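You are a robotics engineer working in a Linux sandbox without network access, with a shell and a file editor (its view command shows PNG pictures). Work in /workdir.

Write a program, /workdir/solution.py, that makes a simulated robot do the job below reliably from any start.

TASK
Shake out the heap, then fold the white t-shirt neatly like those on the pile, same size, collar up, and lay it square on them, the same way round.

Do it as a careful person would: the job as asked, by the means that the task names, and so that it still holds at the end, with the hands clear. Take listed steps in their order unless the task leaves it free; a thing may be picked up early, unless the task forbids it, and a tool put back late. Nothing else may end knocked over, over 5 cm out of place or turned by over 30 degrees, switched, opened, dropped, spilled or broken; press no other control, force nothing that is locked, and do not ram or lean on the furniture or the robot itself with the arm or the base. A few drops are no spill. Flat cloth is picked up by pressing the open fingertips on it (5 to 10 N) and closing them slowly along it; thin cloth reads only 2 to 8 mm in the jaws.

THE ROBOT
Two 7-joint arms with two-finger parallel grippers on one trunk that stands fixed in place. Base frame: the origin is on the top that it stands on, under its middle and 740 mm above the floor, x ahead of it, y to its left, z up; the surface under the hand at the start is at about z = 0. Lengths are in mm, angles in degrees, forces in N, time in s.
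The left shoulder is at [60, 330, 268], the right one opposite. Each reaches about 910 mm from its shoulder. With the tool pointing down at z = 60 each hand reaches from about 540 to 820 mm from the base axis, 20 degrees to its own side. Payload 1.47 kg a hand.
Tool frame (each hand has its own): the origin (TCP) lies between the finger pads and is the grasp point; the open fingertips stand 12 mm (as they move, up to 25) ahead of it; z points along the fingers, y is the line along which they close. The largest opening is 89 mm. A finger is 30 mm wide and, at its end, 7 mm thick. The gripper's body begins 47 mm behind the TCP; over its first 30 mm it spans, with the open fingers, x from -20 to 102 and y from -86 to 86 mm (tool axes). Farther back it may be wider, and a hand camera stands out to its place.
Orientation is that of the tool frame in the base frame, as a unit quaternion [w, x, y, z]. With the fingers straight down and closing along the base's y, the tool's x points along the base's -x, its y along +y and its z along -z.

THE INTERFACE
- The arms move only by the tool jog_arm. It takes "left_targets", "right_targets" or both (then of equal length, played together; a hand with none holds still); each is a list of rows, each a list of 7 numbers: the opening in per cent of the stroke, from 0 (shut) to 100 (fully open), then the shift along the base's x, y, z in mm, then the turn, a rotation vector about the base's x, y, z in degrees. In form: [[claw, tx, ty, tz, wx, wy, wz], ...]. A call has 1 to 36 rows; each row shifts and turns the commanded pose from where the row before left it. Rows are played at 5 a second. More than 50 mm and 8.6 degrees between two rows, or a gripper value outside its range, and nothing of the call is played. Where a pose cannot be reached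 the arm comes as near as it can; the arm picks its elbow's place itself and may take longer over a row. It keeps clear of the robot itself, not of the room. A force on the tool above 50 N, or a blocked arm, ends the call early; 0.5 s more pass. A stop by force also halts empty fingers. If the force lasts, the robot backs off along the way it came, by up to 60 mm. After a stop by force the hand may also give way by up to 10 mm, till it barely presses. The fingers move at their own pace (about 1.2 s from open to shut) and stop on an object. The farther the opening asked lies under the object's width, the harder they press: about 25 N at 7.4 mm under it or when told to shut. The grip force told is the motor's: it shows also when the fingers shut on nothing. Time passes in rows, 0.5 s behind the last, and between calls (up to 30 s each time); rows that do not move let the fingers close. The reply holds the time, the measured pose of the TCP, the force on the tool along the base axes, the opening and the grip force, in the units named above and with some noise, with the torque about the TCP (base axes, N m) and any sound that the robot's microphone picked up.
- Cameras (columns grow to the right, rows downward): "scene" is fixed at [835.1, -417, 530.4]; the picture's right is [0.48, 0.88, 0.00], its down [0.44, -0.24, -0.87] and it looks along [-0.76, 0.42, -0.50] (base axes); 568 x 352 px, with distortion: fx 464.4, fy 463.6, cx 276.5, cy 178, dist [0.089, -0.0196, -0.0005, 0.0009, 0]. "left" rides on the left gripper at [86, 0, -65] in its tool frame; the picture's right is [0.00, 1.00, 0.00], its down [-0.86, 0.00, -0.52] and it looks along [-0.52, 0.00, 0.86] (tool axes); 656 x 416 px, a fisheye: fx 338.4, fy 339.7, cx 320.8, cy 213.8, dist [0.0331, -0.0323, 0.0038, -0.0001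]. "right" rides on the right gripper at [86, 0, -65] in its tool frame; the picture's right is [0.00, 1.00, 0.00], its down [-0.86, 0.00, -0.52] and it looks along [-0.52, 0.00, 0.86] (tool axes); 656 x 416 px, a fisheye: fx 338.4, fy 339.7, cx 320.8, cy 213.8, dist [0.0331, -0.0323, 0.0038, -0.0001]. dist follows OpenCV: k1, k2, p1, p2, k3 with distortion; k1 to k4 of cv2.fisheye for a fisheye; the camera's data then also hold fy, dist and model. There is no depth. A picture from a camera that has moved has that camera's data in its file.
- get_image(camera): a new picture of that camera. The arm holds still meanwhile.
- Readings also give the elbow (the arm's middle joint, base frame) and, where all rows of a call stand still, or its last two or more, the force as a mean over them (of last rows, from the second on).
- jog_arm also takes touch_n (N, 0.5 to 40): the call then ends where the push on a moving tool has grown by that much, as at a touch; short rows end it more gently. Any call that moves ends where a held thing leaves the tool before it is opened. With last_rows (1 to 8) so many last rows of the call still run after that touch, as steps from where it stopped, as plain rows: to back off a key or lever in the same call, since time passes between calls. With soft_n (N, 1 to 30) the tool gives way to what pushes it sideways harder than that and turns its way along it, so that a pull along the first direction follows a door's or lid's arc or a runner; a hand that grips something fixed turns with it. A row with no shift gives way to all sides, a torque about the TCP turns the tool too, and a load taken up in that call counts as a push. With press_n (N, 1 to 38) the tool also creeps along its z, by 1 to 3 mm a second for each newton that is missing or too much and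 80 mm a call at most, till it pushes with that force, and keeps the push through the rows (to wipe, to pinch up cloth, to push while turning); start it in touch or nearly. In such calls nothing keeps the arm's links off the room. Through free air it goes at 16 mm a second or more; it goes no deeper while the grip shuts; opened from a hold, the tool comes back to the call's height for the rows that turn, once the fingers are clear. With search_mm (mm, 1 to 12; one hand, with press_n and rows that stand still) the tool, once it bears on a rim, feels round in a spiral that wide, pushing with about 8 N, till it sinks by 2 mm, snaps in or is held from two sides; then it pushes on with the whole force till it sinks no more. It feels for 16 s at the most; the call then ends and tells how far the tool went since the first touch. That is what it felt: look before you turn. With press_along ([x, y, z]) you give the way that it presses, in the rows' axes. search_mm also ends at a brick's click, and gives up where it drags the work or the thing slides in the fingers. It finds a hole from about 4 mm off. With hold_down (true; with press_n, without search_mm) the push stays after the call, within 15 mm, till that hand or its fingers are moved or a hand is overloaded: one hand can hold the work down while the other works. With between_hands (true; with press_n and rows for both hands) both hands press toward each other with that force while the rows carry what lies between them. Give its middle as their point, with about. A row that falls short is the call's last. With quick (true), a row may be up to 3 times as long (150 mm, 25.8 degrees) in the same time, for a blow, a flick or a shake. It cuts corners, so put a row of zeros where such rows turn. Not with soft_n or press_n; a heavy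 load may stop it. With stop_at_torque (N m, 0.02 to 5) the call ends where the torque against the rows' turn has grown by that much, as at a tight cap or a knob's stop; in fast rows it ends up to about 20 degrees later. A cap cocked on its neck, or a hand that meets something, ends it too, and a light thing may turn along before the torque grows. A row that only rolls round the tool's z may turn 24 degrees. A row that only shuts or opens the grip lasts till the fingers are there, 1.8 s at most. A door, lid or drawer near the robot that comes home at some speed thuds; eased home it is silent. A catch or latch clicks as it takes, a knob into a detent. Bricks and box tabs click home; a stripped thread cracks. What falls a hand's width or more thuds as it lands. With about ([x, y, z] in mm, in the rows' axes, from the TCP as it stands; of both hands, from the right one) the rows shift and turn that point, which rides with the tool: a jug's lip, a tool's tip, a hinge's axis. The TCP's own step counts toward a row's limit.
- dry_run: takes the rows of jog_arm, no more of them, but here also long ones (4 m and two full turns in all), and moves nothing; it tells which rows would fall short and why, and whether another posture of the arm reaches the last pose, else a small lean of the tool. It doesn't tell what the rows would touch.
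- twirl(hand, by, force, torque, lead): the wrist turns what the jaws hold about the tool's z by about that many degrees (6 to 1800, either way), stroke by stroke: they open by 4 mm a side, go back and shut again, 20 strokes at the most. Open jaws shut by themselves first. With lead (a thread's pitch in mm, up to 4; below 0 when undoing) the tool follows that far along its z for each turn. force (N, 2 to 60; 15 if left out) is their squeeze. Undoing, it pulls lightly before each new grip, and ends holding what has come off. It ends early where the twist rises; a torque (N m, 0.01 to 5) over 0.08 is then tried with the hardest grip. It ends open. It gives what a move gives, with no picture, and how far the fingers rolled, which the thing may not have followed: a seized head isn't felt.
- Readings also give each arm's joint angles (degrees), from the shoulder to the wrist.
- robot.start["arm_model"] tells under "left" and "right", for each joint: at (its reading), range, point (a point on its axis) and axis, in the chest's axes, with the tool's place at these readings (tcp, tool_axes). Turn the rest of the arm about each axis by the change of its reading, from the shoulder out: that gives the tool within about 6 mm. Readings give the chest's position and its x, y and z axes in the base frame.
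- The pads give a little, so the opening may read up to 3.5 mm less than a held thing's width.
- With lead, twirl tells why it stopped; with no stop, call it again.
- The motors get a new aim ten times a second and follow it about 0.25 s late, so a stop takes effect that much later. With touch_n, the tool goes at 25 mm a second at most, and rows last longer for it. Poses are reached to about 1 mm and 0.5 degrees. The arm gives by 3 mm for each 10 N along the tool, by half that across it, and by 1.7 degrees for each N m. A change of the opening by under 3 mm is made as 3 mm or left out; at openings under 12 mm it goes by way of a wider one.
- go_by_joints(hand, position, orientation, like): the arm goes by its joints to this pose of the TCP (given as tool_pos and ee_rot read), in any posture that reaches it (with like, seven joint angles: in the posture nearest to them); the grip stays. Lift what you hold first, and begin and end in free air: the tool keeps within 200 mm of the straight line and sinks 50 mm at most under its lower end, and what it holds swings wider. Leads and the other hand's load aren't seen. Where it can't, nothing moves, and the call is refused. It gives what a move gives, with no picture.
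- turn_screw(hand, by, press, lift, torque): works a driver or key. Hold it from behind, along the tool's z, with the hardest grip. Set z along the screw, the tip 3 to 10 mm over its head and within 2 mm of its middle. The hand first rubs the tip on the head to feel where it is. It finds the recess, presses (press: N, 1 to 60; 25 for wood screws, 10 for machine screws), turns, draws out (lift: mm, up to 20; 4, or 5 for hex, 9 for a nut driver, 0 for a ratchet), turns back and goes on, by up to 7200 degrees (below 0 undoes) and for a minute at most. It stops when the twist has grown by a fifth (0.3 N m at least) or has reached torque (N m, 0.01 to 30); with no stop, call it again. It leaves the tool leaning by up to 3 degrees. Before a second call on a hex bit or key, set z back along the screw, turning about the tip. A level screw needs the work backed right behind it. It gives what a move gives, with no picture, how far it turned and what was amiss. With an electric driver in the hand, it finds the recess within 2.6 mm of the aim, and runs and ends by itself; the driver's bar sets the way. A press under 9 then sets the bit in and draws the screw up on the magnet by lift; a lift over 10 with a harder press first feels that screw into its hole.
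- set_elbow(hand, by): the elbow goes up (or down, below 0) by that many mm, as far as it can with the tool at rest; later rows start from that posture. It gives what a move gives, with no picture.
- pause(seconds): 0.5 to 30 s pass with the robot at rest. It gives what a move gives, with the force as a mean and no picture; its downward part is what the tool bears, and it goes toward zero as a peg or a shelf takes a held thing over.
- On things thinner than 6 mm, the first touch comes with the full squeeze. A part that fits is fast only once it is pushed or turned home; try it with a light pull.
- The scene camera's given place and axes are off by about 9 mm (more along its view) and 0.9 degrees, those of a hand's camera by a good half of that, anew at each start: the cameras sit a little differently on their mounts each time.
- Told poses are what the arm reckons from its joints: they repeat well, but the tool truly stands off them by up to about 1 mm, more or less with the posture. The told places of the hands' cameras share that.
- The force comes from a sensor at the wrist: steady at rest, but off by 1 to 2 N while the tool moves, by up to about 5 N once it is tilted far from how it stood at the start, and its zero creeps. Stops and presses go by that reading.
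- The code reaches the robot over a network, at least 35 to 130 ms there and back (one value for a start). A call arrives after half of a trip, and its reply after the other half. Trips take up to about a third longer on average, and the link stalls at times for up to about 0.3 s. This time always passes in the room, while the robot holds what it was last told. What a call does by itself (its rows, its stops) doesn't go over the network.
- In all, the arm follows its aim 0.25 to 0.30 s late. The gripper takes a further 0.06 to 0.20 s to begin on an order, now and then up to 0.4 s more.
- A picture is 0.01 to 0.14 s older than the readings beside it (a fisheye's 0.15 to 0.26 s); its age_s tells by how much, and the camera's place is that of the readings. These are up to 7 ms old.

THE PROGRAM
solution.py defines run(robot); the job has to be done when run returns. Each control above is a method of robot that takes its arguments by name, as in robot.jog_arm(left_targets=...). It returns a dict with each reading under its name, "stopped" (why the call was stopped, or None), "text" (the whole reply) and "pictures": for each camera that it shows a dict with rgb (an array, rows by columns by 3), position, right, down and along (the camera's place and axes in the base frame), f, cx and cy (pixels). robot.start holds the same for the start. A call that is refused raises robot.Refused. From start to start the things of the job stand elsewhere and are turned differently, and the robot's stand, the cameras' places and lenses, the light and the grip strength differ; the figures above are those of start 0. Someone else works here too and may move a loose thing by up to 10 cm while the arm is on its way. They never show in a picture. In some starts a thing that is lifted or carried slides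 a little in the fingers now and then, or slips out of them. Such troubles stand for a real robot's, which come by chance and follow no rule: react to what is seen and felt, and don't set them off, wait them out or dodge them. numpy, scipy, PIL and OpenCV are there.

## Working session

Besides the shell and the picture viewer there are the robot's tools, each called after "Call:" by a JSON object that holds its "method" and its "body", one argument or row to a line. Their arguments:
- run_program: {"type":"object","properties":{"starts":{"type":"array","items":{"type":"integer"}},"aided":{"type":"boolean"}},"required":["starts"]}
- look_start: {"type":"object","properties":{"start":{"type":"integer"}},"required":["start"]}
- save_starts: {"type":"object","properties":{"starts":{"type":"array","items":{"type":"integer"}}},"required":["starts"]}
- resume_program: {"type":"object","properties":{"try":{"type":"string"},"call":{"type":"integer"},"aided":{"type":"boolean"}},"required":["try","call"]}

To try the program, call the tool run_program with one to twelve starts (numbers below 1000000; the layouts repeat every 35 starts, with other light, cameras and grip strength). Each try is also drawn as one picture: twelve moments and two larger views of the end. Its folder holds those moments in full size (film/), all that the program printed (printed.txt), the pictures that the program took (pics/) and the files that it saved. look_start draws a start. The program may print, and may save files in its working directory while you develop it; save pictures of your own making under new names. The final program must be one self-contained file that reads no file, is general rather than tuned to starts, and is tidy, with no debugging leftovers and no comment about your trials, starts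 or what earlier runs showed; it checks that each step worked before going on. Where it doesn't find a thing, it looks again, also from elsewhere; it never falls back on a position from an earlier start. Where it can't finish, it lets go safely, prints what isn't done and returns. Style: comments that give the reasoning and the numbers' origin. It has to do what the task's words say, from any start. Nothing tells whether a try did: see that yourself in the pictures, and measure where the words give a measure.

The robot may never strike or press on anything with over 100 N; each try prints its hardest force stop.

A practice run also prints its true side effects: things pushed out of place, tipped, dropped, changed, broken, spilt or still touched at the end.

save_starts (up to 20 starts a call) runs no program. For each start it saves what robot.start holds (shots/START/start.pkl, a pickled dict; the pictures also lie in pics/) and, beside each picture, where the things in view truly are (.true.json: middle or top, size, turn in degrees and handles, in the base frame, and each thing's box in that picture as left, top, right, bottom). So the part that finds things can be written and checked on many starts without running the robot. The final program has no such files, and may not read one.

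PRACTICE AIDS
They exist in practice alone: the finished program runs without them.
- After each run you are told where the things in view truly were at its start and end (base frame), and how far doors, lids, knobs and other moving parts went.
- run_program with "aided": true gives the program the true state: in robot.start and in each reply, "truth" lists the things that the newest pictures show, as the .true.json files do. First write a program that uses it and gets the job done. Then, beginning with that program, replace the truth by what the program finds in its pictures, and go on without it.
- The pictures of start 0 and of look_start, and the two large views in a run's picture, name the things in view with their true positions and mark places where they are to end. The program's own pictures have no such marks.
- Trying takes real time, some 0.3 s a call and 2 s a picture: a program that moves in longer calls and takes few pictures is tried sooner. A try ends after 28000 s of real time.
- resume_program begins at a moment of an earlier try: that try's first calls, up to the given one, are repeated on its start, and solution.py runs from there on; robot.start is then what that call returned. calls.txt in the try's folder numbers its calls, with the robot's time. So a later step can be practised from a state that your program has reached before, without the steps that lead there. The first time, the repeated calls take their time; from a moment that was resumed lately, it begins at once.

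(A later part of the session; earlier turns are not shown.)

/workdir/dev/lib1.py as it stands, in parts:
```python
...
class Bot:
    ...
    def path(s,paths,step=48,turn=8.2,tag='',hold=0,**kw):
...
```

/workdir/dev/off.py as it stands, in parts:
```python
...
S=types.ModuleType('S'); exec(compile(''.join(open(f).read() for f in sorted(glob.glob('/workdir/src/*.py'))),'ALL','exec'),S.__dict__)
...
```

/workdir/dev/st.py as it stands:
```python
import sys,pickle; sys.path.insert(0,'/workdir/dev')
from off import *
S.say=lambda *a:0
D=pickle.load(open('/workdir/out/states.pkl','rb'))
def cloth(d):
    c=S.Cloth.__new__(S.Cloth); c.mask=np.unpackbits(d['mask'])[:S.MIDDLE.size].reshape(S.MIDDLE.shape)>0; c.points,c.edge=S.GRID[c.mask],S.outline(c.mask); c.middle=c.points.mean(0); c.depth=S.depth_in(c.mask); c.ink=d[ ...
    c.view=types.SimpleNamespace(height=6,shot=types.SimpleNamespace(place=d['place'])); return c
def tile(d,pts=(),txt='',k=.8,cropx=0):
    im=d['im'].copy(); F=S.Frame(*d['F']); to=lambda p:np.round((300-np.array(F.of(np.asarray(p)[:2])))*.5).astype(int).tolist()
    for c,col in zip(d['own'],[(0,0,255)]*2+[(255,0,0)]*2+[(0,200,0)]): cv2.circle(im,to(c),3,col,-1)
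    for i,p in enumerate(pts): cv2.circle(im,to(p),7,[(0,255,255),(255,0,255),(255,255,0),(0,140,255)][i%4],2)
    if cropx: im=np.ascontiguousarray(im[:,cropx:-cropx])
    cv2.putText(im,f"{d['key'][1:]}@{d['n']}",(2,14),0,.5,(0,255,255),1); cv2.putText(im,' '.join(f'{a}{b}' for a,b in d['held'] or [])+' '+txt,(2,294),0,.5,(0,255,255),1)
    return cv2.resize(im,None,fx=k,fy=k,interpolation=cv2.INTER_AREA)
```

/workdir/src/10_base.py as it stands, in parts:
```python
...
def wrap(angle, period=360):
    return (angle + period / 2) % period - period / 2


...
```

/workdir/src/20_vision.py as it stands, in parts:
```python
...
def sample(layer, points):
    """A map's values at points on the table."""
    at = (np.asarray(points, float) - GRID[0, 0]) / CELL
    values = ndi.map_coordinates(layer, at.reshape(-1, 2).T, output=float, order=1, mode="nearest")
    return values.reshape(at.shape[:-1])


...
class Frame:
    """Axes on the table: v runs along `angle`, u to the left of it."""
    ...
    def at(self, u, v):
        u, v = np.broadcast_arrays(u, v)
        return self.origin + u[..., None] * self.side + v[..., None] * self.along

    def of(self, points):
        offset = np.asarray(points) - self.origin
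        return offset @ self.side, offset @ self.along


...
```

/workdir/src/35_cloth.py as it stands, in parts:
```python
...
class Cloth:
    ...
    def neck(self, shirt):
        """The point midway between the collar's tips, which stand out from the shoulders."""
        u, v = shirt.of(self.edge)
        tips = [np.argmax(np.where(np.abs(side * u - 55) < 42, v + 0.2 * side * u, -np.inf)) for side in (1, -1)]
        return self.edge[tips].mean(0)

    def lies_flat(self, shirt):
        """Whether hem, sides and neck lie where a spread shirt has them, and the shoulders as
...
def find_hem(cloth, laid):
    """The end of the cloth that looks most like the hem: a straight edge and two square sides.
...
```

```bash
cd /workdir; export OMP_NUM_THREADS=1 OPENBLAS_NUM_THREADS=1; python3 - <<'E'
import sys; sys.path.insert(0,'/workdir/dev')
from st import *
for d in D:
    if d['kind']=='h' and d['key'][:3]=='065' and d['like']>.86:
        c=cloth(d); F=S.Frame(*d['laid']); sh,l=S.find_hem(c,F); longer=sh.of(c.neck(sh))[1]-478
        sho=[S.sample(c.depth,sh.at(s*np.array([110,125,140]),np.array([454,448,441])+longer)).round().astype(int).tolist() for s in (1,-1)]
        print(d['key'],d['n'],np.round(F.of(sh.origin)),round(S.wrap(sh.angle-F.angle-180)),'span',round(d['span']),'longer',round(longer),sho,c.lies_flat(sh),len(c.ink)>40)
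E
```

```text
065:37 171 [-4. 27.] 0 span 320 longer 9 [[-2, -4, -5], [-13, -14, -16]] False False
065:37 188 [-1.  9.] 0 span 320 longer 9 [[-5, -6, -7], [-8, -8, -9]] True False
065:38 108 [-6. 23.] 1 span 320 longer 15 [[-6, -7, -10], [-3, -7, -12]] True False
065:40 114 [-1. 12.] 0 span 320 longer 2 [[-2, -3, -2], [-3, -3, -3]] False False
065:40 133 [-25.  15.] -1 span 294 longer 0 [[-6, -6, -6], [-3, -4, -4]] False False
065:40 152 [-31.  23.] -1 span 283 longer -1 [[-5, -4, -3], [-2, -3, -2]] False False
065:40 171 [-7. 18.] -2 span 289 longer -10 [[0, 1, 3], [-12, -11, -8]] False False
065:40 189 [-7. 18.] 0 span 280 longer -7 [[-3, -3, 0], [-11, -9, -8]] False False
065:40 208 [-3. 14.] -1 span 304 longer -4 [[-1, -1, 1], [-9, -8, -7]] False False
065:44 109 [ 4. 32.] 1 span 320 longer 12 [[-6, -6, -7], [-19, -26, -33]] True False
065:45 96 [ 1. 41.] 7 span 320 longer 11 [[0, -2, 0], [-2, -3, -3]] True False
065:50 180 [ 2. 36.] -2 span 320 longer 10 [[-11, -13, -14], [2, 1, -1]] True True
065:68 66 [ 0. 24.] 4 span 319 longer 8 [[-6, -9, -11], [-6, -7, -8]] True True
065:68 88 [ 5. 22.] 0 span 318 longer 15 [[-5, -5, -4], [-3, -3, -3]] True False
065:76 79 [ 1. 18.] 2 span 320 longer 5 [[-17, -23, -26], [3, 1, 0]] True True
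065:76 97 [ 4. 12.] 2 span 320 longer 14 [[-5, -9, -10], [-9, -9, -9]] True False
065:92 107 [ 1. 17.] 0 span 320 longer 13 [[-3, -4, -3], [-4, -5, -5]] True True
065:92 124 [-2. 30.] 4 span 316 longer 17 [[-5, -6, -5], [-1, -2, -2]] True False
065:98 76 [ 9. 15.] -1 span 320 longer -11 [[-11, -15, -21], [1, -5, -10]] False True
065:98 96 [16. 15.] 0 span 316 longer 9 [[-1, -1, -1], [1, 2, -1]] True TrueTraceback (most recent call last):
  File "<stdin>", line 7, in <module>
TypeError: type NoneType doesn't define __round__ method
```

```bash
cd /workdir; ls; wc -l src/*; cat dev/var.py; cat dev/mk.sh; cat dev/ed.py
```

```text
__pycache__
dev
old
out
pics
runs
shots
solution.py
src
start0
    53 src/10_base.py
   147 src/20_vision.py
   216 src/30_room.py
   202 src/35_cloth.py
   214 src/40_model.py
   481 src/45_plans.py
   156 src/50_arms.py
   472 src/70_job.py
    23 src/80_run.py
  1964 total

PATIENCE=230
_look=Job.look
def _look2(self,*a):
    if self.arms.reading['time']>(600 if a else 450): raise GiveUp('dev cut')
    return _look(self,*a)
Job.look=_look2
#!/bin/sh
cd /workdir; cat src/*.py dev/logp.py "$@" > solution.py; python3 -m py_compile solution.py
def sub(f,a,b):
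    f='/workdir/src/'+f; s=open(f).read(); assert s.count(a)==1,(f,s.count(a),a); open(f,'w').write(s.replace(a,b))
def cut(f,a,b,new):
    f='/workdir/src/'+f; s=open(f).read(); i=s.index(a); k=s.index(b,i) if b else len(s); open(f,'w').write(s[:i]+new+s[k:])
B,V,R,C,M,P,A,J,U='10_base.py 20_vision.py 30_room.py 35_cloth.py 40_model.py 45_plans.py 50_arms.py 70_job.py 80_run.py'.split()
```

```bash
cd /workdir; cat src/10*.py src/20*.py
```

```text
from collections import namedtuple
from contextlib import suppress
from functools import cache
from heapq import heappop, heappush
from itertools import accumulate, islice, product, takewhile

import cv2
import numpy as np
from scipy import ndimage as ndi
from scipy.optimize import least_squares
from scipy.spatial.transform import Rotation

HANDS = ("left", "right")
OTHER = {"left": "right", "right": "left"}


class Trouble(Exception):
    """A step did not work; the shirt may be in any state and has to be looked at again."""


class Missed(Trouble):
    """A pinch took nothing, so the shirt still lies as it did."""


class Slipped(Trouble):
    """Cloth left the jaws."""


class GiveUp(Exception):
    """The job cannot be finished."""


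def way(angle):
    """Unit vector on the table for an angle in degrees."""
    a = np.radians(angle)
    return np.stack([np.cos(a), np.sin(a)], -1)


def angle_of(v):
    v = np.asarray(v)
    return np.degrees(np.arctan2(v[..., 1], v[..., 0]))


def wrap(angle, period=360):
    return (angle + period / 2) % period - period / 2


def norm(v):
    return np.linalg.norm(v, axis=-1)


def unit(v):
    return v / (norm(v)[..., None] + 1e-9)


# ---------------------------------------------------------------- pictures, as maps of the table
CELL = 2.0          # mm; about one pixel of a hand camera from the viewing height
GRID = np.stack(np.meshgrid(np.arange(-320, 1000, CELL), np.arange(-900, 900, CELL), indexing="ij"), -1)
# The table right in front of the robot, where its colour is sampled.
MIDDLE = (np.abs(GRID[..., 0] - 330) < 220) & (np.abs(GRID[..., 1]) < 380)


def sample(layer, points):
    """A map's values at points on the table."""
    at = (np.asarray(points, float) - GRID[0, 0]) / CELL
    values = ndi.map_coordinates(layer, at.reshape(-1, 2).T, output=float, order=1, mode="nearest")
    return values.reshape(at.shape[:-1])


def painted(polygon):
    """The map that is true inside a polygon."""
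    layer = np.zeros(GRID.shape[:2], np.uint8)
    corners = (np.asarray(polygon) - GRID[0, 0])[:, ::-1] / CELL
    return cv2.fillPoly(layer, [np.round(16 * corners).astype(np.int32)], 1, shift=4) > 0


def depth_in(mask):
    """Signed distance (mm) from a mask's edge, positive inside."""
    inside, outside = (cv2.distanceTransform(m.astype(np.uint8), cv2.DIST_L2, 5) for m in (mask, ~mask))
    return CELL * (inside - outside - 0.5 * np.sign(inside - outside))


def opened(mask, radius):
    """The mask without what is narrower than a disc of this radius (mm)."""
    size = 2 * int(radius / CELL) + 1
    disc = cv2.getStructuringElement(cv2.MORPH_ELLIPSE, (size, size))
    return cv2.morphologyEx(mask.astype(np.uint8), cv2.MORPH_OPEN, disc) > 0


def patches(mask, least=0.0):
    """The connected parts of at least this area (mm²), the largest first."""
    count, labels, stats, _ = cv2.connectedComponentsWithStats(mask.astype(np.uint8))
    areas = stats[1:, cv2.CC_STAT_AREA] * CELL ** 2
    return [labels == k + 1 for k in np.argsort(-areas) if areas[k] >= least]


def outline(mask):
    """Points along the outer edge of a mask."""
    edges = cv2.findContours(mask.astype(np.uint8), cv2.RETR_EXTERNAL, cv2.CHAIN_APPROX_NONE)[0]
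    return max(edges, key=len)[:, 0, ::-1] * CELL + GRID[0, 0]


def hull(points):
    return cv2.convexHull(np.asarray(points, np.float32))[:, 0].astype(float)


class Frame:
    """Axes on the table: v runs along `angle`, u to the left of it."""

    def __init__(self, origin, angle):
        self.origin, self.angle = np.asarray(origin, float), float(angle)
        self.along, self.side = way(angle), way(angle + 90)

    def at(self, u, v):
        u, v = np.broadcast_arrays(u, v)
        return self.origin + u[..., None] * self.side + v[..., None] * self.along

    def of(self, points):
        offset = np.asarray(points) - self.origin
        return offset @ self.side, offset @ self.along


class Shot:
    """A hand camera's picture. `mount` corrects the camera's told place (mm) and axes (degrees)."""

    def __init__(self, picture, poses, hand, mount):
        self.picture, self.poses, self.hand = picture, poses, hand
        self.told_axes = np.array([picture["right"], picture["down"], picture["along"]], float)
        self.place, self.axes = self.camera(mount)
        self.clear = self.unhidden(poses)

    def camera(self, mount):
        turn = Rotation.from_rotvec(mount[3:], degrees=True).as_matrix()
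        return self.picture["position"] + mount[:3] @ self.told_axes, turn @ self.told_axes

    def remounted(self, mount):
        return Shot(self.picture, self.poses, self.hand, mount)

    def pixels(self, points):
        """OpenCV's fisheye model."""
        p, k = self.picture, self.picture["dist"]
        local = (points - self.place) @ self.axes.T
        off_axis = norm(local[..., :2]) + 1e-9
        t = np.minimum(np.arctan2(off_axis, local[..., 2]), 1.3)
        bent = t * np.polyval([k[3], k[2], k[1], k[0], 1], t * t)
        return local[..., :2] * (bent / off_axis)[..., None] * [p["f"], p["fy"]] + [p["cx"], p["cy"]]

    def unhidden(self, poses):
        """The pixels that show neither the lens's rim nor the robot, which is as white as the shirt."""
        p = self.picture
        rows, columns = np.indices(p["rgb"].shape[:2])
        clear = (np.hypot(columns - p["cx"], rows - p["cy"]) < p["f"]).astype(np.uint8)
        balls = [([0, 0, z], MAST_RADIUS) for z in range(0, 400, 30)]
        for hand in HANDS:
            balls += [([*SHOULDER[hand][:2], z], 64 + z / 10) for z in range(0, 300, 30)]
            pose = poses[hand][None]
            arm = list(zip(arm_balls(hand, pose, *elbow_up(hand, pose)[:2])[0], BALL_RADII + 6))
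            balls += arm[:5] if hand == self.hand else arm
        tool = rotation(poses[self.hand])
        balls += [(tcp_at(poses[self.hand]) + tool.apply([0, side * (50 + 0.1 * back), 4 - back]), 17)
                  for side in (-1, 1) for back in range(0, 50, 8)]      # the open fingers
        for centre, radius in balls:
            centre = np.asarray(centre, float)
            if unit(centre - self.place) @ self.axes[2] > 0.3:
                size = p["f"] * np.arcsin(min(1, radius / norm(centre - self.place)))
                cv2.circle(clear, self.pixels(centre).astype(int).tolist(), int(1.1 * size), 0, -1)
        return clear

    def from_above(self, height):
        """Log colour of the plane at this height, and where that plane is in view."""
        points = np.concatenate([GRID, np.full(GRID.shape[:2] + (1,), height)], -1)
        at = self.pixels(points).astype(np.float32)
        colour = cv2.remap(self.picture["rgb"], at, None, cv2.INTER_CUBIC).astype(np.float32)
        seen = cv2.remap(self.clear, at, None, cv2.INTER_NEAREST) > 0
        return np.log(cv2.GaussianBlur(colour, (0, 0), 0.7) + 4), seen


class Map:
    """A shot seen from above, its colours taken relative to the bare table's.

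    That cancels exposure, colour cast and the fall of the light, which differ between cameras."""

    def __init__(self, shot, height, table=MIDDLE):
        self.shot, self.height = shot, height
        colour, self.seen = shot.from_above(height)
        x, y = (GRID[..., 0] - 350) / 400, GRID[..., 1] / 500
        terms = np.stack([np.ones_like(x), x, y, x * x, x * y, y * y], -1)
        used = (table & self.seen)[::4, ::4]
        known, values = terms[::4, ::4][used], colour[::4, ::4][used]
        # The table is darker than the shirts, so the fit starts from the darker samples.
        level, tint = values.mean(1), values[:, 0] - values[:, 2]
        low, high = np.percentile(level, [8, 45])
        bare = (level > low) & (level < high) & (np.abs(tint - np.median(tint)) < 0.1)
        for tolerance, order in ((0.2, 1), (0.15, 3), (0.12, 3), (0.1, 6), (0.09, 6), (0.08, 6)):
            fit = np.linalg.lstsq(known[bare, :order], values[bare], rcond=None)[0]
            bare = (np.abs(values - known[:, :order] @ fit) < tolerance).all(1)
        relative = colour - terms @ fit
        self.light = relative.min(-1)                       # table 0, grey shirt 0.3, white shirt 0.6
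        self.warmth = relative[..., 0] - relative[..., 2]   # print -0.6, basket -0.45, wall 0.2, floor 0.43
        self.blue = self.seen & (self.warmth < -0.3)
```

```bash
cd /workdir; cat src/30*.py src/35*.py
```

```text
# ---------------------------------------------------------------- the table and what stands on it
PILE_TOP = 40.0     # two folded shirts; the cameras' fit and a touch before laying refine it


def table_outline(shots):
    """The table is the even, colourless ground; wall and floor are both warmer in tint."""
    found = np.zeros_like(MIDDLE)
    for shot in shots:
        table = MIDDLE
        for _ in range(2):      # the second pass takes the table's colour from all of it
            view = Map(shot, 0, table)
            even = np.abs(cv2.GaussianBlur(view.warmth, (0, 0), 2)) < 0.085
            parts = patches(opened(view.seen & even & (np.abs(view.light) < 0.3), 14))
            if not parts:
                raise Trouble("the table is not to be seen")
            table = max(parts, key=lambda part: (part & MIDDLE).sum())
        found |= table
    return cv2.approxPolyDP(hull(GRID[found]).astype(np.float32), 8, True)[:, 0].astype(float)


class Pile:
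    """The top shirt of the pile: its frame lies at its middle, with v toward the collar."""

    def __init__(self, frame, width, length, ink, light):
        self.frame, self.width, self.length, self.ink, self.light = frame, width, length, ink, light
        self.hand = min(HANDS, key=lambda hand: norm(frame.origin - SHOULDER[hand][:2]))

    def corners(self, margin=0.0):
        return self.frame.at(np.array([-1, 1, 1, -1]) * (self.width / 2 + margin),
                             np.array([-1, -1, 1, 1]) * (self.length / 2 + margin))


def print_dots(shot, near):
    """Middles of the dots of the pile's print, which is expected about `near`."""
    colour, seen = shot.from_above(PILE_TOP)
    area = norm(GRID - near) < 85
    if seen[area].mean() < 0.6:
        return np.zeros((0, 2))
    blueness = colour[..., 2] - colour[..., 0]
    blueness -= np.median(blueness[area & seen])
    dots = []
    for dot in patches((blueness > 0.22) & area & seen, 30):
        wider = ndi.binary_dilation(dot, iterations=2)
        if (area & seen)[wider].all():          # a dot that is cut off has no true middle
            weight = np.maximum(blueness - 0.1, 0) * wider
            dots.append(np.tensordot(weight, GRID, 2) / weight.sum())
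    return np.reshape(dots, (-1, 2))


def find_pile(view, table):
    """An evenly grey rectangle with a blue print; the print lies toward the folded end."""
    inked = ndi.binary_dilation(view.blue, iterations=3)
    for dot in patches(view.blue & table, 200):
        if dot.sum() * CELL ** 2 > 2500:        # that is the basket
            continue
        around = (norm(GRID - GRID[dot].mean(0)) < 60) & view.seen & ~inked
        if around.sum() < 1000:
            continue
        low, level, high = np.percentile(view.light[around], [20, 50, 80])
        if level < 0.12 or high - low > 0.15:   # bare table, or the folds of the heap
            continue
        cloth = view.seen & (view.light > level / 2) & (view.light < level + 0.2)
        cloth = ndi.binary_closing(cloth | (inked & (norm(GRID - GRID[dot].mean(0)) < 70)), iterations=3)
        for top in patches(opened(ndi.binary_fill_holes(cloth), 14), 30000):
            _, sides, turn = cv2.minAreaRect(outline(top).astype(np.float32))
            if not (top & dot).any() or top.sum() * CELL ** 2 < 0.85 * sides[0] * sides[1]:
                continue
            middle, ink = GRID[top].mean(0), GRID[top & view.blue].mean(0)
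            to_collar = angle_of(middle - ink)
            frame, width, length = squared(top, Frame(middle, to_collar + wrap(turn - to_collar, 90)))
            if max(width, length) < 330:
                return Pile(frame, width, length, ink, level)
    return None


def pile_under(view, white, pile):
    """The pile's frame where the white shirt covers most of it: the nearest to the known one
    that takes in all the grey that shows, and nothing of the table."""
    near = view.seen & (depth_in(white) < -6) & (norm(GRID - pile.frame.origin) < 300)
    grey = GRID[opened(near & (np.abs(view.light - pile.light) < 0.09) & (view.warmth < 0.12), 6)]
    bare = GRID[opened(near & (np.abs(view.light) < pile.light / 3), 6)]

    def moved(values):
        return Frame(pile.frame.origin + values[:2], pile.frame.angle + values[2])

    def misfit(values):
        out = [np.maximum(np.abs(u) - pile.width / 2, np.abs(v) - pile.length / 2)
               for u, v in map(moved(values).of, (grey, bare))]
        return np.concatenate([np.maximum(out[0] - 3, 0), np.maximum(-out[1] - 3, 0), values * [1, 1, 3]])

    # Shadows and the pile's sides blur its edge by up to 12 mm; only a wide strip beyond that counts.
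    say('  under', int((misfit(np.zeros(3)) > 9).sum() * CELL ** 2))
    if (misfit(np.zeros(3)) > 9).sum() * CELL ** 2 < 1200:
        return pile.frame
    return moved(least_squares(misfit, np.zeros(3), loss="soft_l1", f_scale=5).x)


def extent(mask, frame, stations, across=True):
    """Where the mask begins and ends, along u at these v (or along v at these u)."""
    run = np.arange(-600, 600.0)
    grid = (run[None], np.asarray(stations, float)[:, None])
    inside = sample(mask, frame.at(*(grid if across else grid[::-1]))) > 0.5
    met = np.where(inside.any(1), 0, np.nan)
    return met + run[inside.argmax(1)], met + run[::-1][inside[:, ::-1].argmax(1)]


def squared(mask, frame, reach=70):
    """Centres a frame on a roughly rectangular mask and turns it to its long sides."""
    stations = np.arange(-reach, reach + 1, 5.0)
    for _ in range(2):
        middle = np.mean(extent(mask, frame, stations), 0)
        met = np.isfinite(middle)
        slope, shift = np.polyfit(stations[met], middle[met], 1)
        start, end = (np.nanmedian(k) for k in extent(mask, frame, stations, across=False))
        frame = Frame(frame.at(shift, (start + end) / 2), frame.angle + np.degrees(np.arctan(slope)))
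    left, right = extent(mask, frame, stations)
    return frame, np.nanmedian(right - left), end - start


def camera_mount(sightings):
    """Fits a hand camera's true place to its sightings of the print's dots, [(shot, dots)].

    The told place is off by some 5 mm and 0.5 degrees, which makes 12 mm on the table. With
    the true one, the dots come out at the same points from wherever they are seen. Gives None
    if they don't, as when the pile was moved meanwhile."""
    first = sightings[0][1]
    start = np.column_stack([first, np.full(len(first), PILE_TOP)])
    rays = []
    for shot, dots in sightings:
        shifted = dots - dots.mean(0) + first.mean(0)
        matched = dots[norm(first[:, None] - shifted).argmin(1)]
        rays.append(unit((np.column_stack([matched, start[:, 2]]) - shot.place) @ shot.axes.T))

    def misfit(values):
        mount, rise, shifts = values[:6], values[6], values[7:].reshape(-1, 2)
        points = start + np.column_stack([shifts, np.full(len(start), rise)])
        errors = [mount / [4, 4, 9, 0.5, 0.5, 0.5], [rise / 10]]
        for (shot, _), ray in zip(sightings, rays):
            place, axes = shot.camera(mount)
            errors.append((unit((points - place) @ axes.T) - ray).ravel() / 0.002)  # 0.7 pixels
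        return np.concatenate(errors)

    fit = least_squares(misfit, np.zeros(7 + first.size))
    FITS.append(fit)
    return fit.x[:6] if np.abs(fit.fun[7:]).max() < 4 else None


FITS = []


class Room:
    """The table, the walls at its edges, the basket and the pile."""

    def __init__(self, shots):
        corners = table_outline(shots)
        self.table = painted(corners)
        self.on_table = depth_in(self.table)
        views = [Map(shot, 0, self.table) for shot in shots]
        self.walls = [wall for a, b in zip(corners, np.roll(corners, -1, 0))
                      for wall in self.wall_at(a, b, corners.mean(0), views)]
        # Nothing is known of the room behind the table, so that is shunned like a wall.
        self.walls.append((way(180), max(-corners[:, 0].min(), 115)))       # 115: the robot's own feet
        # The basket's rim is displaced outward in these maps, so its patch covers all of it.
        basket = np.zeros_like(self.table)
        for view in views:
            for patch in patches(opened(view.blue & (self.on_table > -40), 10), 5000):
                basket |= painted(hull(GRID[patch]))
        self.off_basket = -depth_in(basket) if basket.any() else np.full(basket.shape, 999.0)
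        self.off_pile = np.full(basket.shape, 999.0)
        self.pile = self.off_tall = self.free = self.airy = self.workable = None
        self.places = self.stations = self.landings = None      # see Job.plan_ahead
        self.shunned = []       # poses at which a move or a pinch has failed

    @staticmethod
    def wall_at(a, b, middle, views):
        """A wall at a long edge of the table shows as a light, slightly warm strip beyond it.

        The floor is much warmer (0.38 and up), and what lies below the table is darker."""
        outward = way(angle_of(b - a) + 90)
        outward *= np.sign((a - middle) @ outward)
        if norm(b - a) < 250 or max(SHOULDER[hand][:2] @ outward for hand in HANDS) > a @ outward - 160:
            return []           # the arms could not work with a wall that near
        beyond = np.linspace(a, b, 40)[:, None] + np.arange(20, 90, 10)[:, None] * outward
        seen, warmth, light = np.array([[sample(layer, beyond) for layer in (view.seen, view.warmth, view.light)]
                                        for view in views]).swapaxes(0, 1)
        shown = (seen > 0.5) & (warmth > 0.1)       # not so where the arms or the basket hide the edge
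        if shown.any(0).mean() < 0.35 or np.median(warmth[shown]) > 0.34 or np.median(light[shown]) < -0.08:
            return []
        return [(outward, a @ outward - 10)]        # switches stand out from it

    def set_pile(self, pile):
        """Notes the pile, and with it how much room there is (mm) at each point of the table."""
        self.pile = pile
        self.off_pile = -depth_in(painted(pile.corners(8)))
        reach = [norm(GRID - SHOULDER[hand][:2]) for hand in HANDS]
        self.off_tall = np.minimum.reduce([reach[0] - 65, reach[1] - 65, norm(GRID) - MAST_RADIUS,
                                           self.gap(GRID, 0 * reach[0])])
        # Where cloth may lie: a little of it may reach past an open edge.
        self.free = np.minimum.reduce([self.on_table + 45, self.off_pile, self.off_tall])
        # Where it may hang: over the table, in case it slips out.
        self.airy = np.minimum(self.on_table + 30, self.off_tall)
        # Where it can be pinched: an upright hand needs 70 mm round it, 100 mm next to a
        # shoulder, and reaches 715 mm.
        nearer = np.minimum(*reach)
        self.workable = np.minimum.reduce([self.on_table - 5, self.off_pile - 15, self.off_tall - 70,
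                                           nearer - 165, 715 - nearer, GRID[..., 0] - 60])

    def gap(self, flat, height):
        """Distance of points from the walls and the basket (100 mm high)."""
        basket = np.hypot(np.maximum(sample(self.off_basket, flat), 0), np.maximum(height - 100, 0))
        return np.minimum.reduce([basket] + [offset - flat @ outward for outward, offset in self.walls])

    def over_pile(self, flat, height):
        return np.hypot(np.maximum(sample(self.off_pile, flat), 0), np.maximum(height - PILE_TOP, 0))


# ---------------------------------------------------------------- the white shirt
# One half of the spread shirt, u across it and v from the hem toward the collar, as measured
# in pictures: hem corner, armpit, the two ends of the cuff, shoulder, neck.
HALF_SHIRT = np.array([[176, 0], [176, 280], [215, 295], [215, 385], [150, 437], [55, 478]], float)
SHIRT = np.vstack([HALF_SHIRT, HALF_SHIRT[::-1] * [-1, 1]])
HALF_BODY, SHIRT_LENGTH = 176.0, 478.0


class Cloth:
    """The white shirt's outline, as it lies on the table."""

    def __init__(self, view, room, stacked=False):
        self.view, self.room = view, room
        # The pile's top is seen beyond its foot; there, only what is whiter than it counts.
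        pile = room.pile.corners(8)
        on_pile = painted(hull([*pile, *self.projected(pile, PILE_TOP, view.height)]))
        allowed = view.seen & (room.on_table > -30) & (room.off_tall > 0)
        bright = view.light > np.where(on_pile | stacked, room.pile.light + 0.14, 0.22)
        white = opened(allowed & bright & (view.warmth < 0.25), 3)
        blue = view.blue & allowed & (stacked | ~on_pile)
        parts = patches(ndi.binary_closing(white | blue, iterations=3), 6000)
        if not parts:
            raise Trouble("the white shirt is not to be seen")
        self.mask = ndi.binary_fill_holes(parts[0])
        self.points, self.edge = GRID[self.mask], outline(self.mask)
        self.middle, self.depth = self.points.mean(0), depth_in(self.mask)
        self.ink = GRID[blue & (self.depth > 2)]
        self.whole = view.seen[(self.depth < 0) & (self.depth > -6)].mean() > 0.97

    def projected(self, points, height, onto):
        """Where the camera's rays through points at one height meet another height."""
        camera = self.view.shot.place
        return camera[:2] + (points - camera[:2]) * (camera[2] - onto) / (camera[2] - height)

    def outward(self, point):
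        """The direction in which the outline points at one of its points."""
        return angle_of(point - self.points[norm(self.points - point) < 55].mean(0))

    def farthest(self, direction):
        """The outline's outermost point in a direction; of a blunt end, its middle."""
        reach = self.edge @ way(direction)
        close = self.edge[(reach > reach.max() - 4) & (norm(self.edge - self.edge[reach.argmax()]) < 50)]
        return self.edge[norm(self.edge - close.mean(0)).argmin()]

    def tips(self):
        """The parts that stick out, the most pointed and farthest out first."""
        found = []
        for point in (self.farthest(direction) for direction in range(0, 360, 15)):
            filled = (norm(self.points - point) < 55).sum() * CELL ** 2 / (np.pi * 55 ** 2)
            # On the side turned from the camera, a heap's top is seen beyond its foot.
            averted = max(0, (point - self.view.shot.place[:2]) @ way(self.outward(point)))
            found.append((norm(point - self.middle) - 200 * filled - 0.1 * averted, point))
        tips = []
        for _, point in sorted(found, key=lambda item: -item[0]):
            if all(norm(point - other) > 45 for other in tips):
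                tips.append(point)
        return tips

    def spot(self, tip, inset=14.0):
        """Where and along which direction to pinch a tip."""
        direction = self.outward(tip)
        point, ground = tip - inset * way(direction), 0.0
        raised_point = self.projected(point, self.view.height, PILE_TOP + 10)
        if sample(self.room.off_pile, raised_point) < 0:
            point, ground = raised_point, PILE_TOP + 10
        return Spot(point, direction, ground, (0, -30, 30, 90))

    def spots_on_pile(self):
        """Lying on the pile, the shirt is taken from above; fingers at its edge would push the pile."""
        pile = self.room.pile.frame
        return [Spot(point, pile.angle + 90, PILE_TOP + 20, (0, -30, 30, 90)) for point in pile.at([0, 0], [60, 0])
                if sample(self.depth, self.projected(point, PILE_TOP + 20, self.view.height)) > 35]

    def side(self, frame, side, stations):
        """How far the outline lies to one side (1 or -1) of a frame's v axis, at these v."""
        return side * extent(self.mask, frame, stations)[(side + 1) // 2]

    def ends(self, frame, stations):
        """The v at which the outline begins and ends, at these u."""
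        return extent(self.mask, frame, stations, across=False)

    def along_sides(self, shirt, sides, last):
        """The frame, turned and shifted to the mean line of these sides from the hem up to
        v = `last`; and how far they stray from that line, as rows of u."""
        stations = np.arange(25, last, 15.0)
        for _ in range(3):
            edges = np.array([side * self.side(shirt, side, stations) for side in sides])
            met = np.isfinite(edges).all(0)
            if met.sum() < 8:
                raise Trouble("the shirt is not where it was left")
            slope, shift = np.polyfit(stations[met], edges.mean(0)[met], 1)
            start = np.nanmedian(self.ends(shirt, shift - 100 * np.mean(sides) + np.arange(-60, 61, 10))[0])
            shirt = Frame(shirt.at(shift + slope * start, start), shirt.angle + np.degrees(np.arctan(slope)))
        return shirt, edges

    def neck(self, shirt):
        """The point midway between the collar's tips, which stand out from the shoulders."""
        u, v = shirt.of(self.edge)
        tips = [np.argmax(np.where(np.abs(side * u - 55) < 42, v + 0.2 * side * u, -np.inf)) for side in (1, -1)]
        return self.edge[tips].mean(0)

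    def lies_flat(self, shirt):
        """Whether hem, sides and neck lie where a spread shirt has them, and the shoulders as
        far out as they will show; sleeves may lie as they like, since they are folded in."""
        longer = shirt.of(self.neck(shirt))[1] - SHIRT_LENGTH
        half = np.vstack([np.linspace(*pair, 8) for pair in (
            ([10, 0], [160, 0]), ([HALF_BODY, 15], [HALF_BODY, 255]), ([110, 454 + longer], [55, 478 + longer]))])
        off = np.abs(sample(self.depth, shirt.at(half[:, 0] * [[1], [-1]], half[:, 1])))
        say('   flat?', float(np.percentile(off, 90)), float(off.max()), float(longer))
        return np.percentile(off, 90) < 13 and off.max() < 20 and -10 < longer < 22

    def hem_spots(self, shirt):
        """The hem's corners, to be pinched across the hem, just inside both edges."""
        spots = []
        for side in (1, -1):
            near = self.edge[norm(self.edge - shirt.at(side * HALF_BODY, 0)) < 90]
            u, v = shirt.of(near[np.argmax(near @ (side * shirt.side - shirt.along))])
            u = side * (np.fmin(self.side(shirt, side, [v + 25])[0], abs(u) + 10) - 17)
            spots.append(Spot(shirt.at(u, np.fmax(self.ends(shirt, [u - 8 * side])[0][0], v - 10) + 1), shirt.angle))
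        return spots


def find_hem(cloth, laid):
    """The end of the cloth that looks most like the hem: a straight edge and two square sides.

    Gives its frame (origin at the hem's middle, v into the shirt) and the share of those
    three edges that the outline follows. After a laying, it lies across that laying's frame."""
    across, up = np.linspace(-0.9, 0.9, 21), np.arange(15, 211, 15.0)

    def edges(half):
        return np.concatenate([across * half, 0 * up + half, 0 * up - half]), np.concatenate([0 * across, up, up])

    def misfit(values):
        return sample(cloth.depth, Frame(values[:2], values[2]).at(*edges(values[3])))

    guesses = []
    shifts = np.stack(np.meshgrid(np.arange(-96, 97, 12.0), np.arange(-6, 80, 12.0)), -1).reshape(-1, 2)
    for angle in (a for a in range(0, 360, 5) if not laid or abs(wrap(a - laid.angle, 180)) < 36):
        frame = Frame(cloth.middle, angle)
        origins = frame.at(shifts[:, 0], frame.of(cloth.edge)[1].min() + shifts[:, 1])
        off = sample(cloth.depth, origins[:, None] + Frame([0, 0], angle).at(*edges(HALF_BODY - 5)))
        cost = np.minimum(np.abs(off), 30).mean(1)
        guesses.append((cost.min(), angle, origins[cost.argmin()]))
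    found = []
    for _, angle, origin in sorted(guesses, key=lambda guess: guess[0]):
        if len(found) < 4 and all(abs(wrap(angle - other.angle)) > 40 for other, _ in found):
            # Soft pleats make the body narrower, by up to 30 mm; it is never much wider.
            fit = least_squares(misfit, [*origin, angle, HALF_BODY - 5], loss="cauchy", f_scale=6,
                                bounds=([-np.inf] * 3 + [HALF_BODY - 15], [np.inf] * 3 + [HALF_BODY + 4])).x
            found.append((Frame(fit[:2], fit[2]), np.mean(np.exp(-(misfit(fit) / 14) ** 2))))
    return max(found, key=lambda hem: hem[1])


class Folded:
    """The measures of the folded shirt, whose collar is expected to point about along `angle`.

    Its frame lies at its middle, with v toward the collar."""

    def __init__(self, cloth, angle):
        angle += wrap(cv2.minAreaRect(cloth.edge.astype(np.float32))[2] - angle, 90)
        self.cloth = cloth
        self.frame, self.width, self.length = squared(cloth.mask, Frame(cloth.middle, angle))
        self.ends = cloth.ends(self.frame, np.array([1, -1]) * (self.width / 2 - 30))[1]
        if np.isnan(self.ends).any():
            raise Trouble("the shirt has lost its shape")
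        u, v = self.frame.of(cloth.edge)
        self.reach = self.length / 2 + v.max()
        self.sticking_out = max(np.abs(u).max() - self.width / 2, np.abs(v).max() - self.length / 2)
        self.filled = len(cloth.points) * CELL ** 2 / (np.ptp(u) * np.ptp(v))
        say('  folded', self.frame.origin, self.frame.angle, self.width, self.length, 'ends', self.ends, 'out', self.sticking_out, 'fill', self.filled, 'ink', len(cloth.ink), np.array(self.frame.of(cloth.ink.mean(0))) if len(cloth.ink) else '', 'widths', np.diff(extent(cloth.mask, self.frame, np.arange(-100, 101, 25)), axis=0))

    def find_holds(self, deeper):
        """Where the fingers go at the open end's corners: from beyond the outline to well within
        both shoulders and hem. The shoulders end 128 mm from the print's middle. The hem may lie
        hidden; by way of the fold, it ends 312 mm from there."""
        ink, outer = self.frame.of(self.cloth.ink.mean(0))[1], self.ends + 9
        middle = np.minimum(np.minimum(outer - 29, (outer + ink + 128 - 30) / 2), 312 - ink - self.length - 14) - deeper
        self.gape = np.clip(2 * (outer - middle).max(), 58, 82)
        self.holds = middle - self.gape / 2

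    def faults(self, pile, slack=0):
        """What keeps it from being folded neatly, like the pile's shirts.

        Those bulge some 15 mm beyond the size that their edges give, so the sizes that are
        within 25 mm of both lie mostly above that."""
        if len(self.cloth.ink) < 100:
            raise Trouble("the front of the shirt is not on top")
        checks = {"its width is off": abs(self.width - pile.width - 5) < 19 + slack,
                  "its length is off": abs(self.length - pile.length - 9) < 18 + slack,
                  "something sticks out": self.sticking_out < 17,
                  "it is not square": self.filled > 0.82,
                  "its front is not in the middle": abs(self.frame.of(self.cloth.ink.mean(0))[0]) < 25}
        return [fault for fault, fine in checks.items() if not fine]

    def off_edges(self, pile):
        """How far it is from the pile's four edges, at the worst."""
        u, v = pile.frame.of(self.cloth.edge)
        off = np.array([u.max(), -u.min(), v.max(), -v.min()]) - np.repeat([pile.width + 12, pile.length + 18], 2) / 2
        say('  off', off, 'turn', wrap(self.frame.angle - pile.frame.angle), np.array(pile.frame.of(self.frame.origin)))
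        return np.abs(off).max()
```

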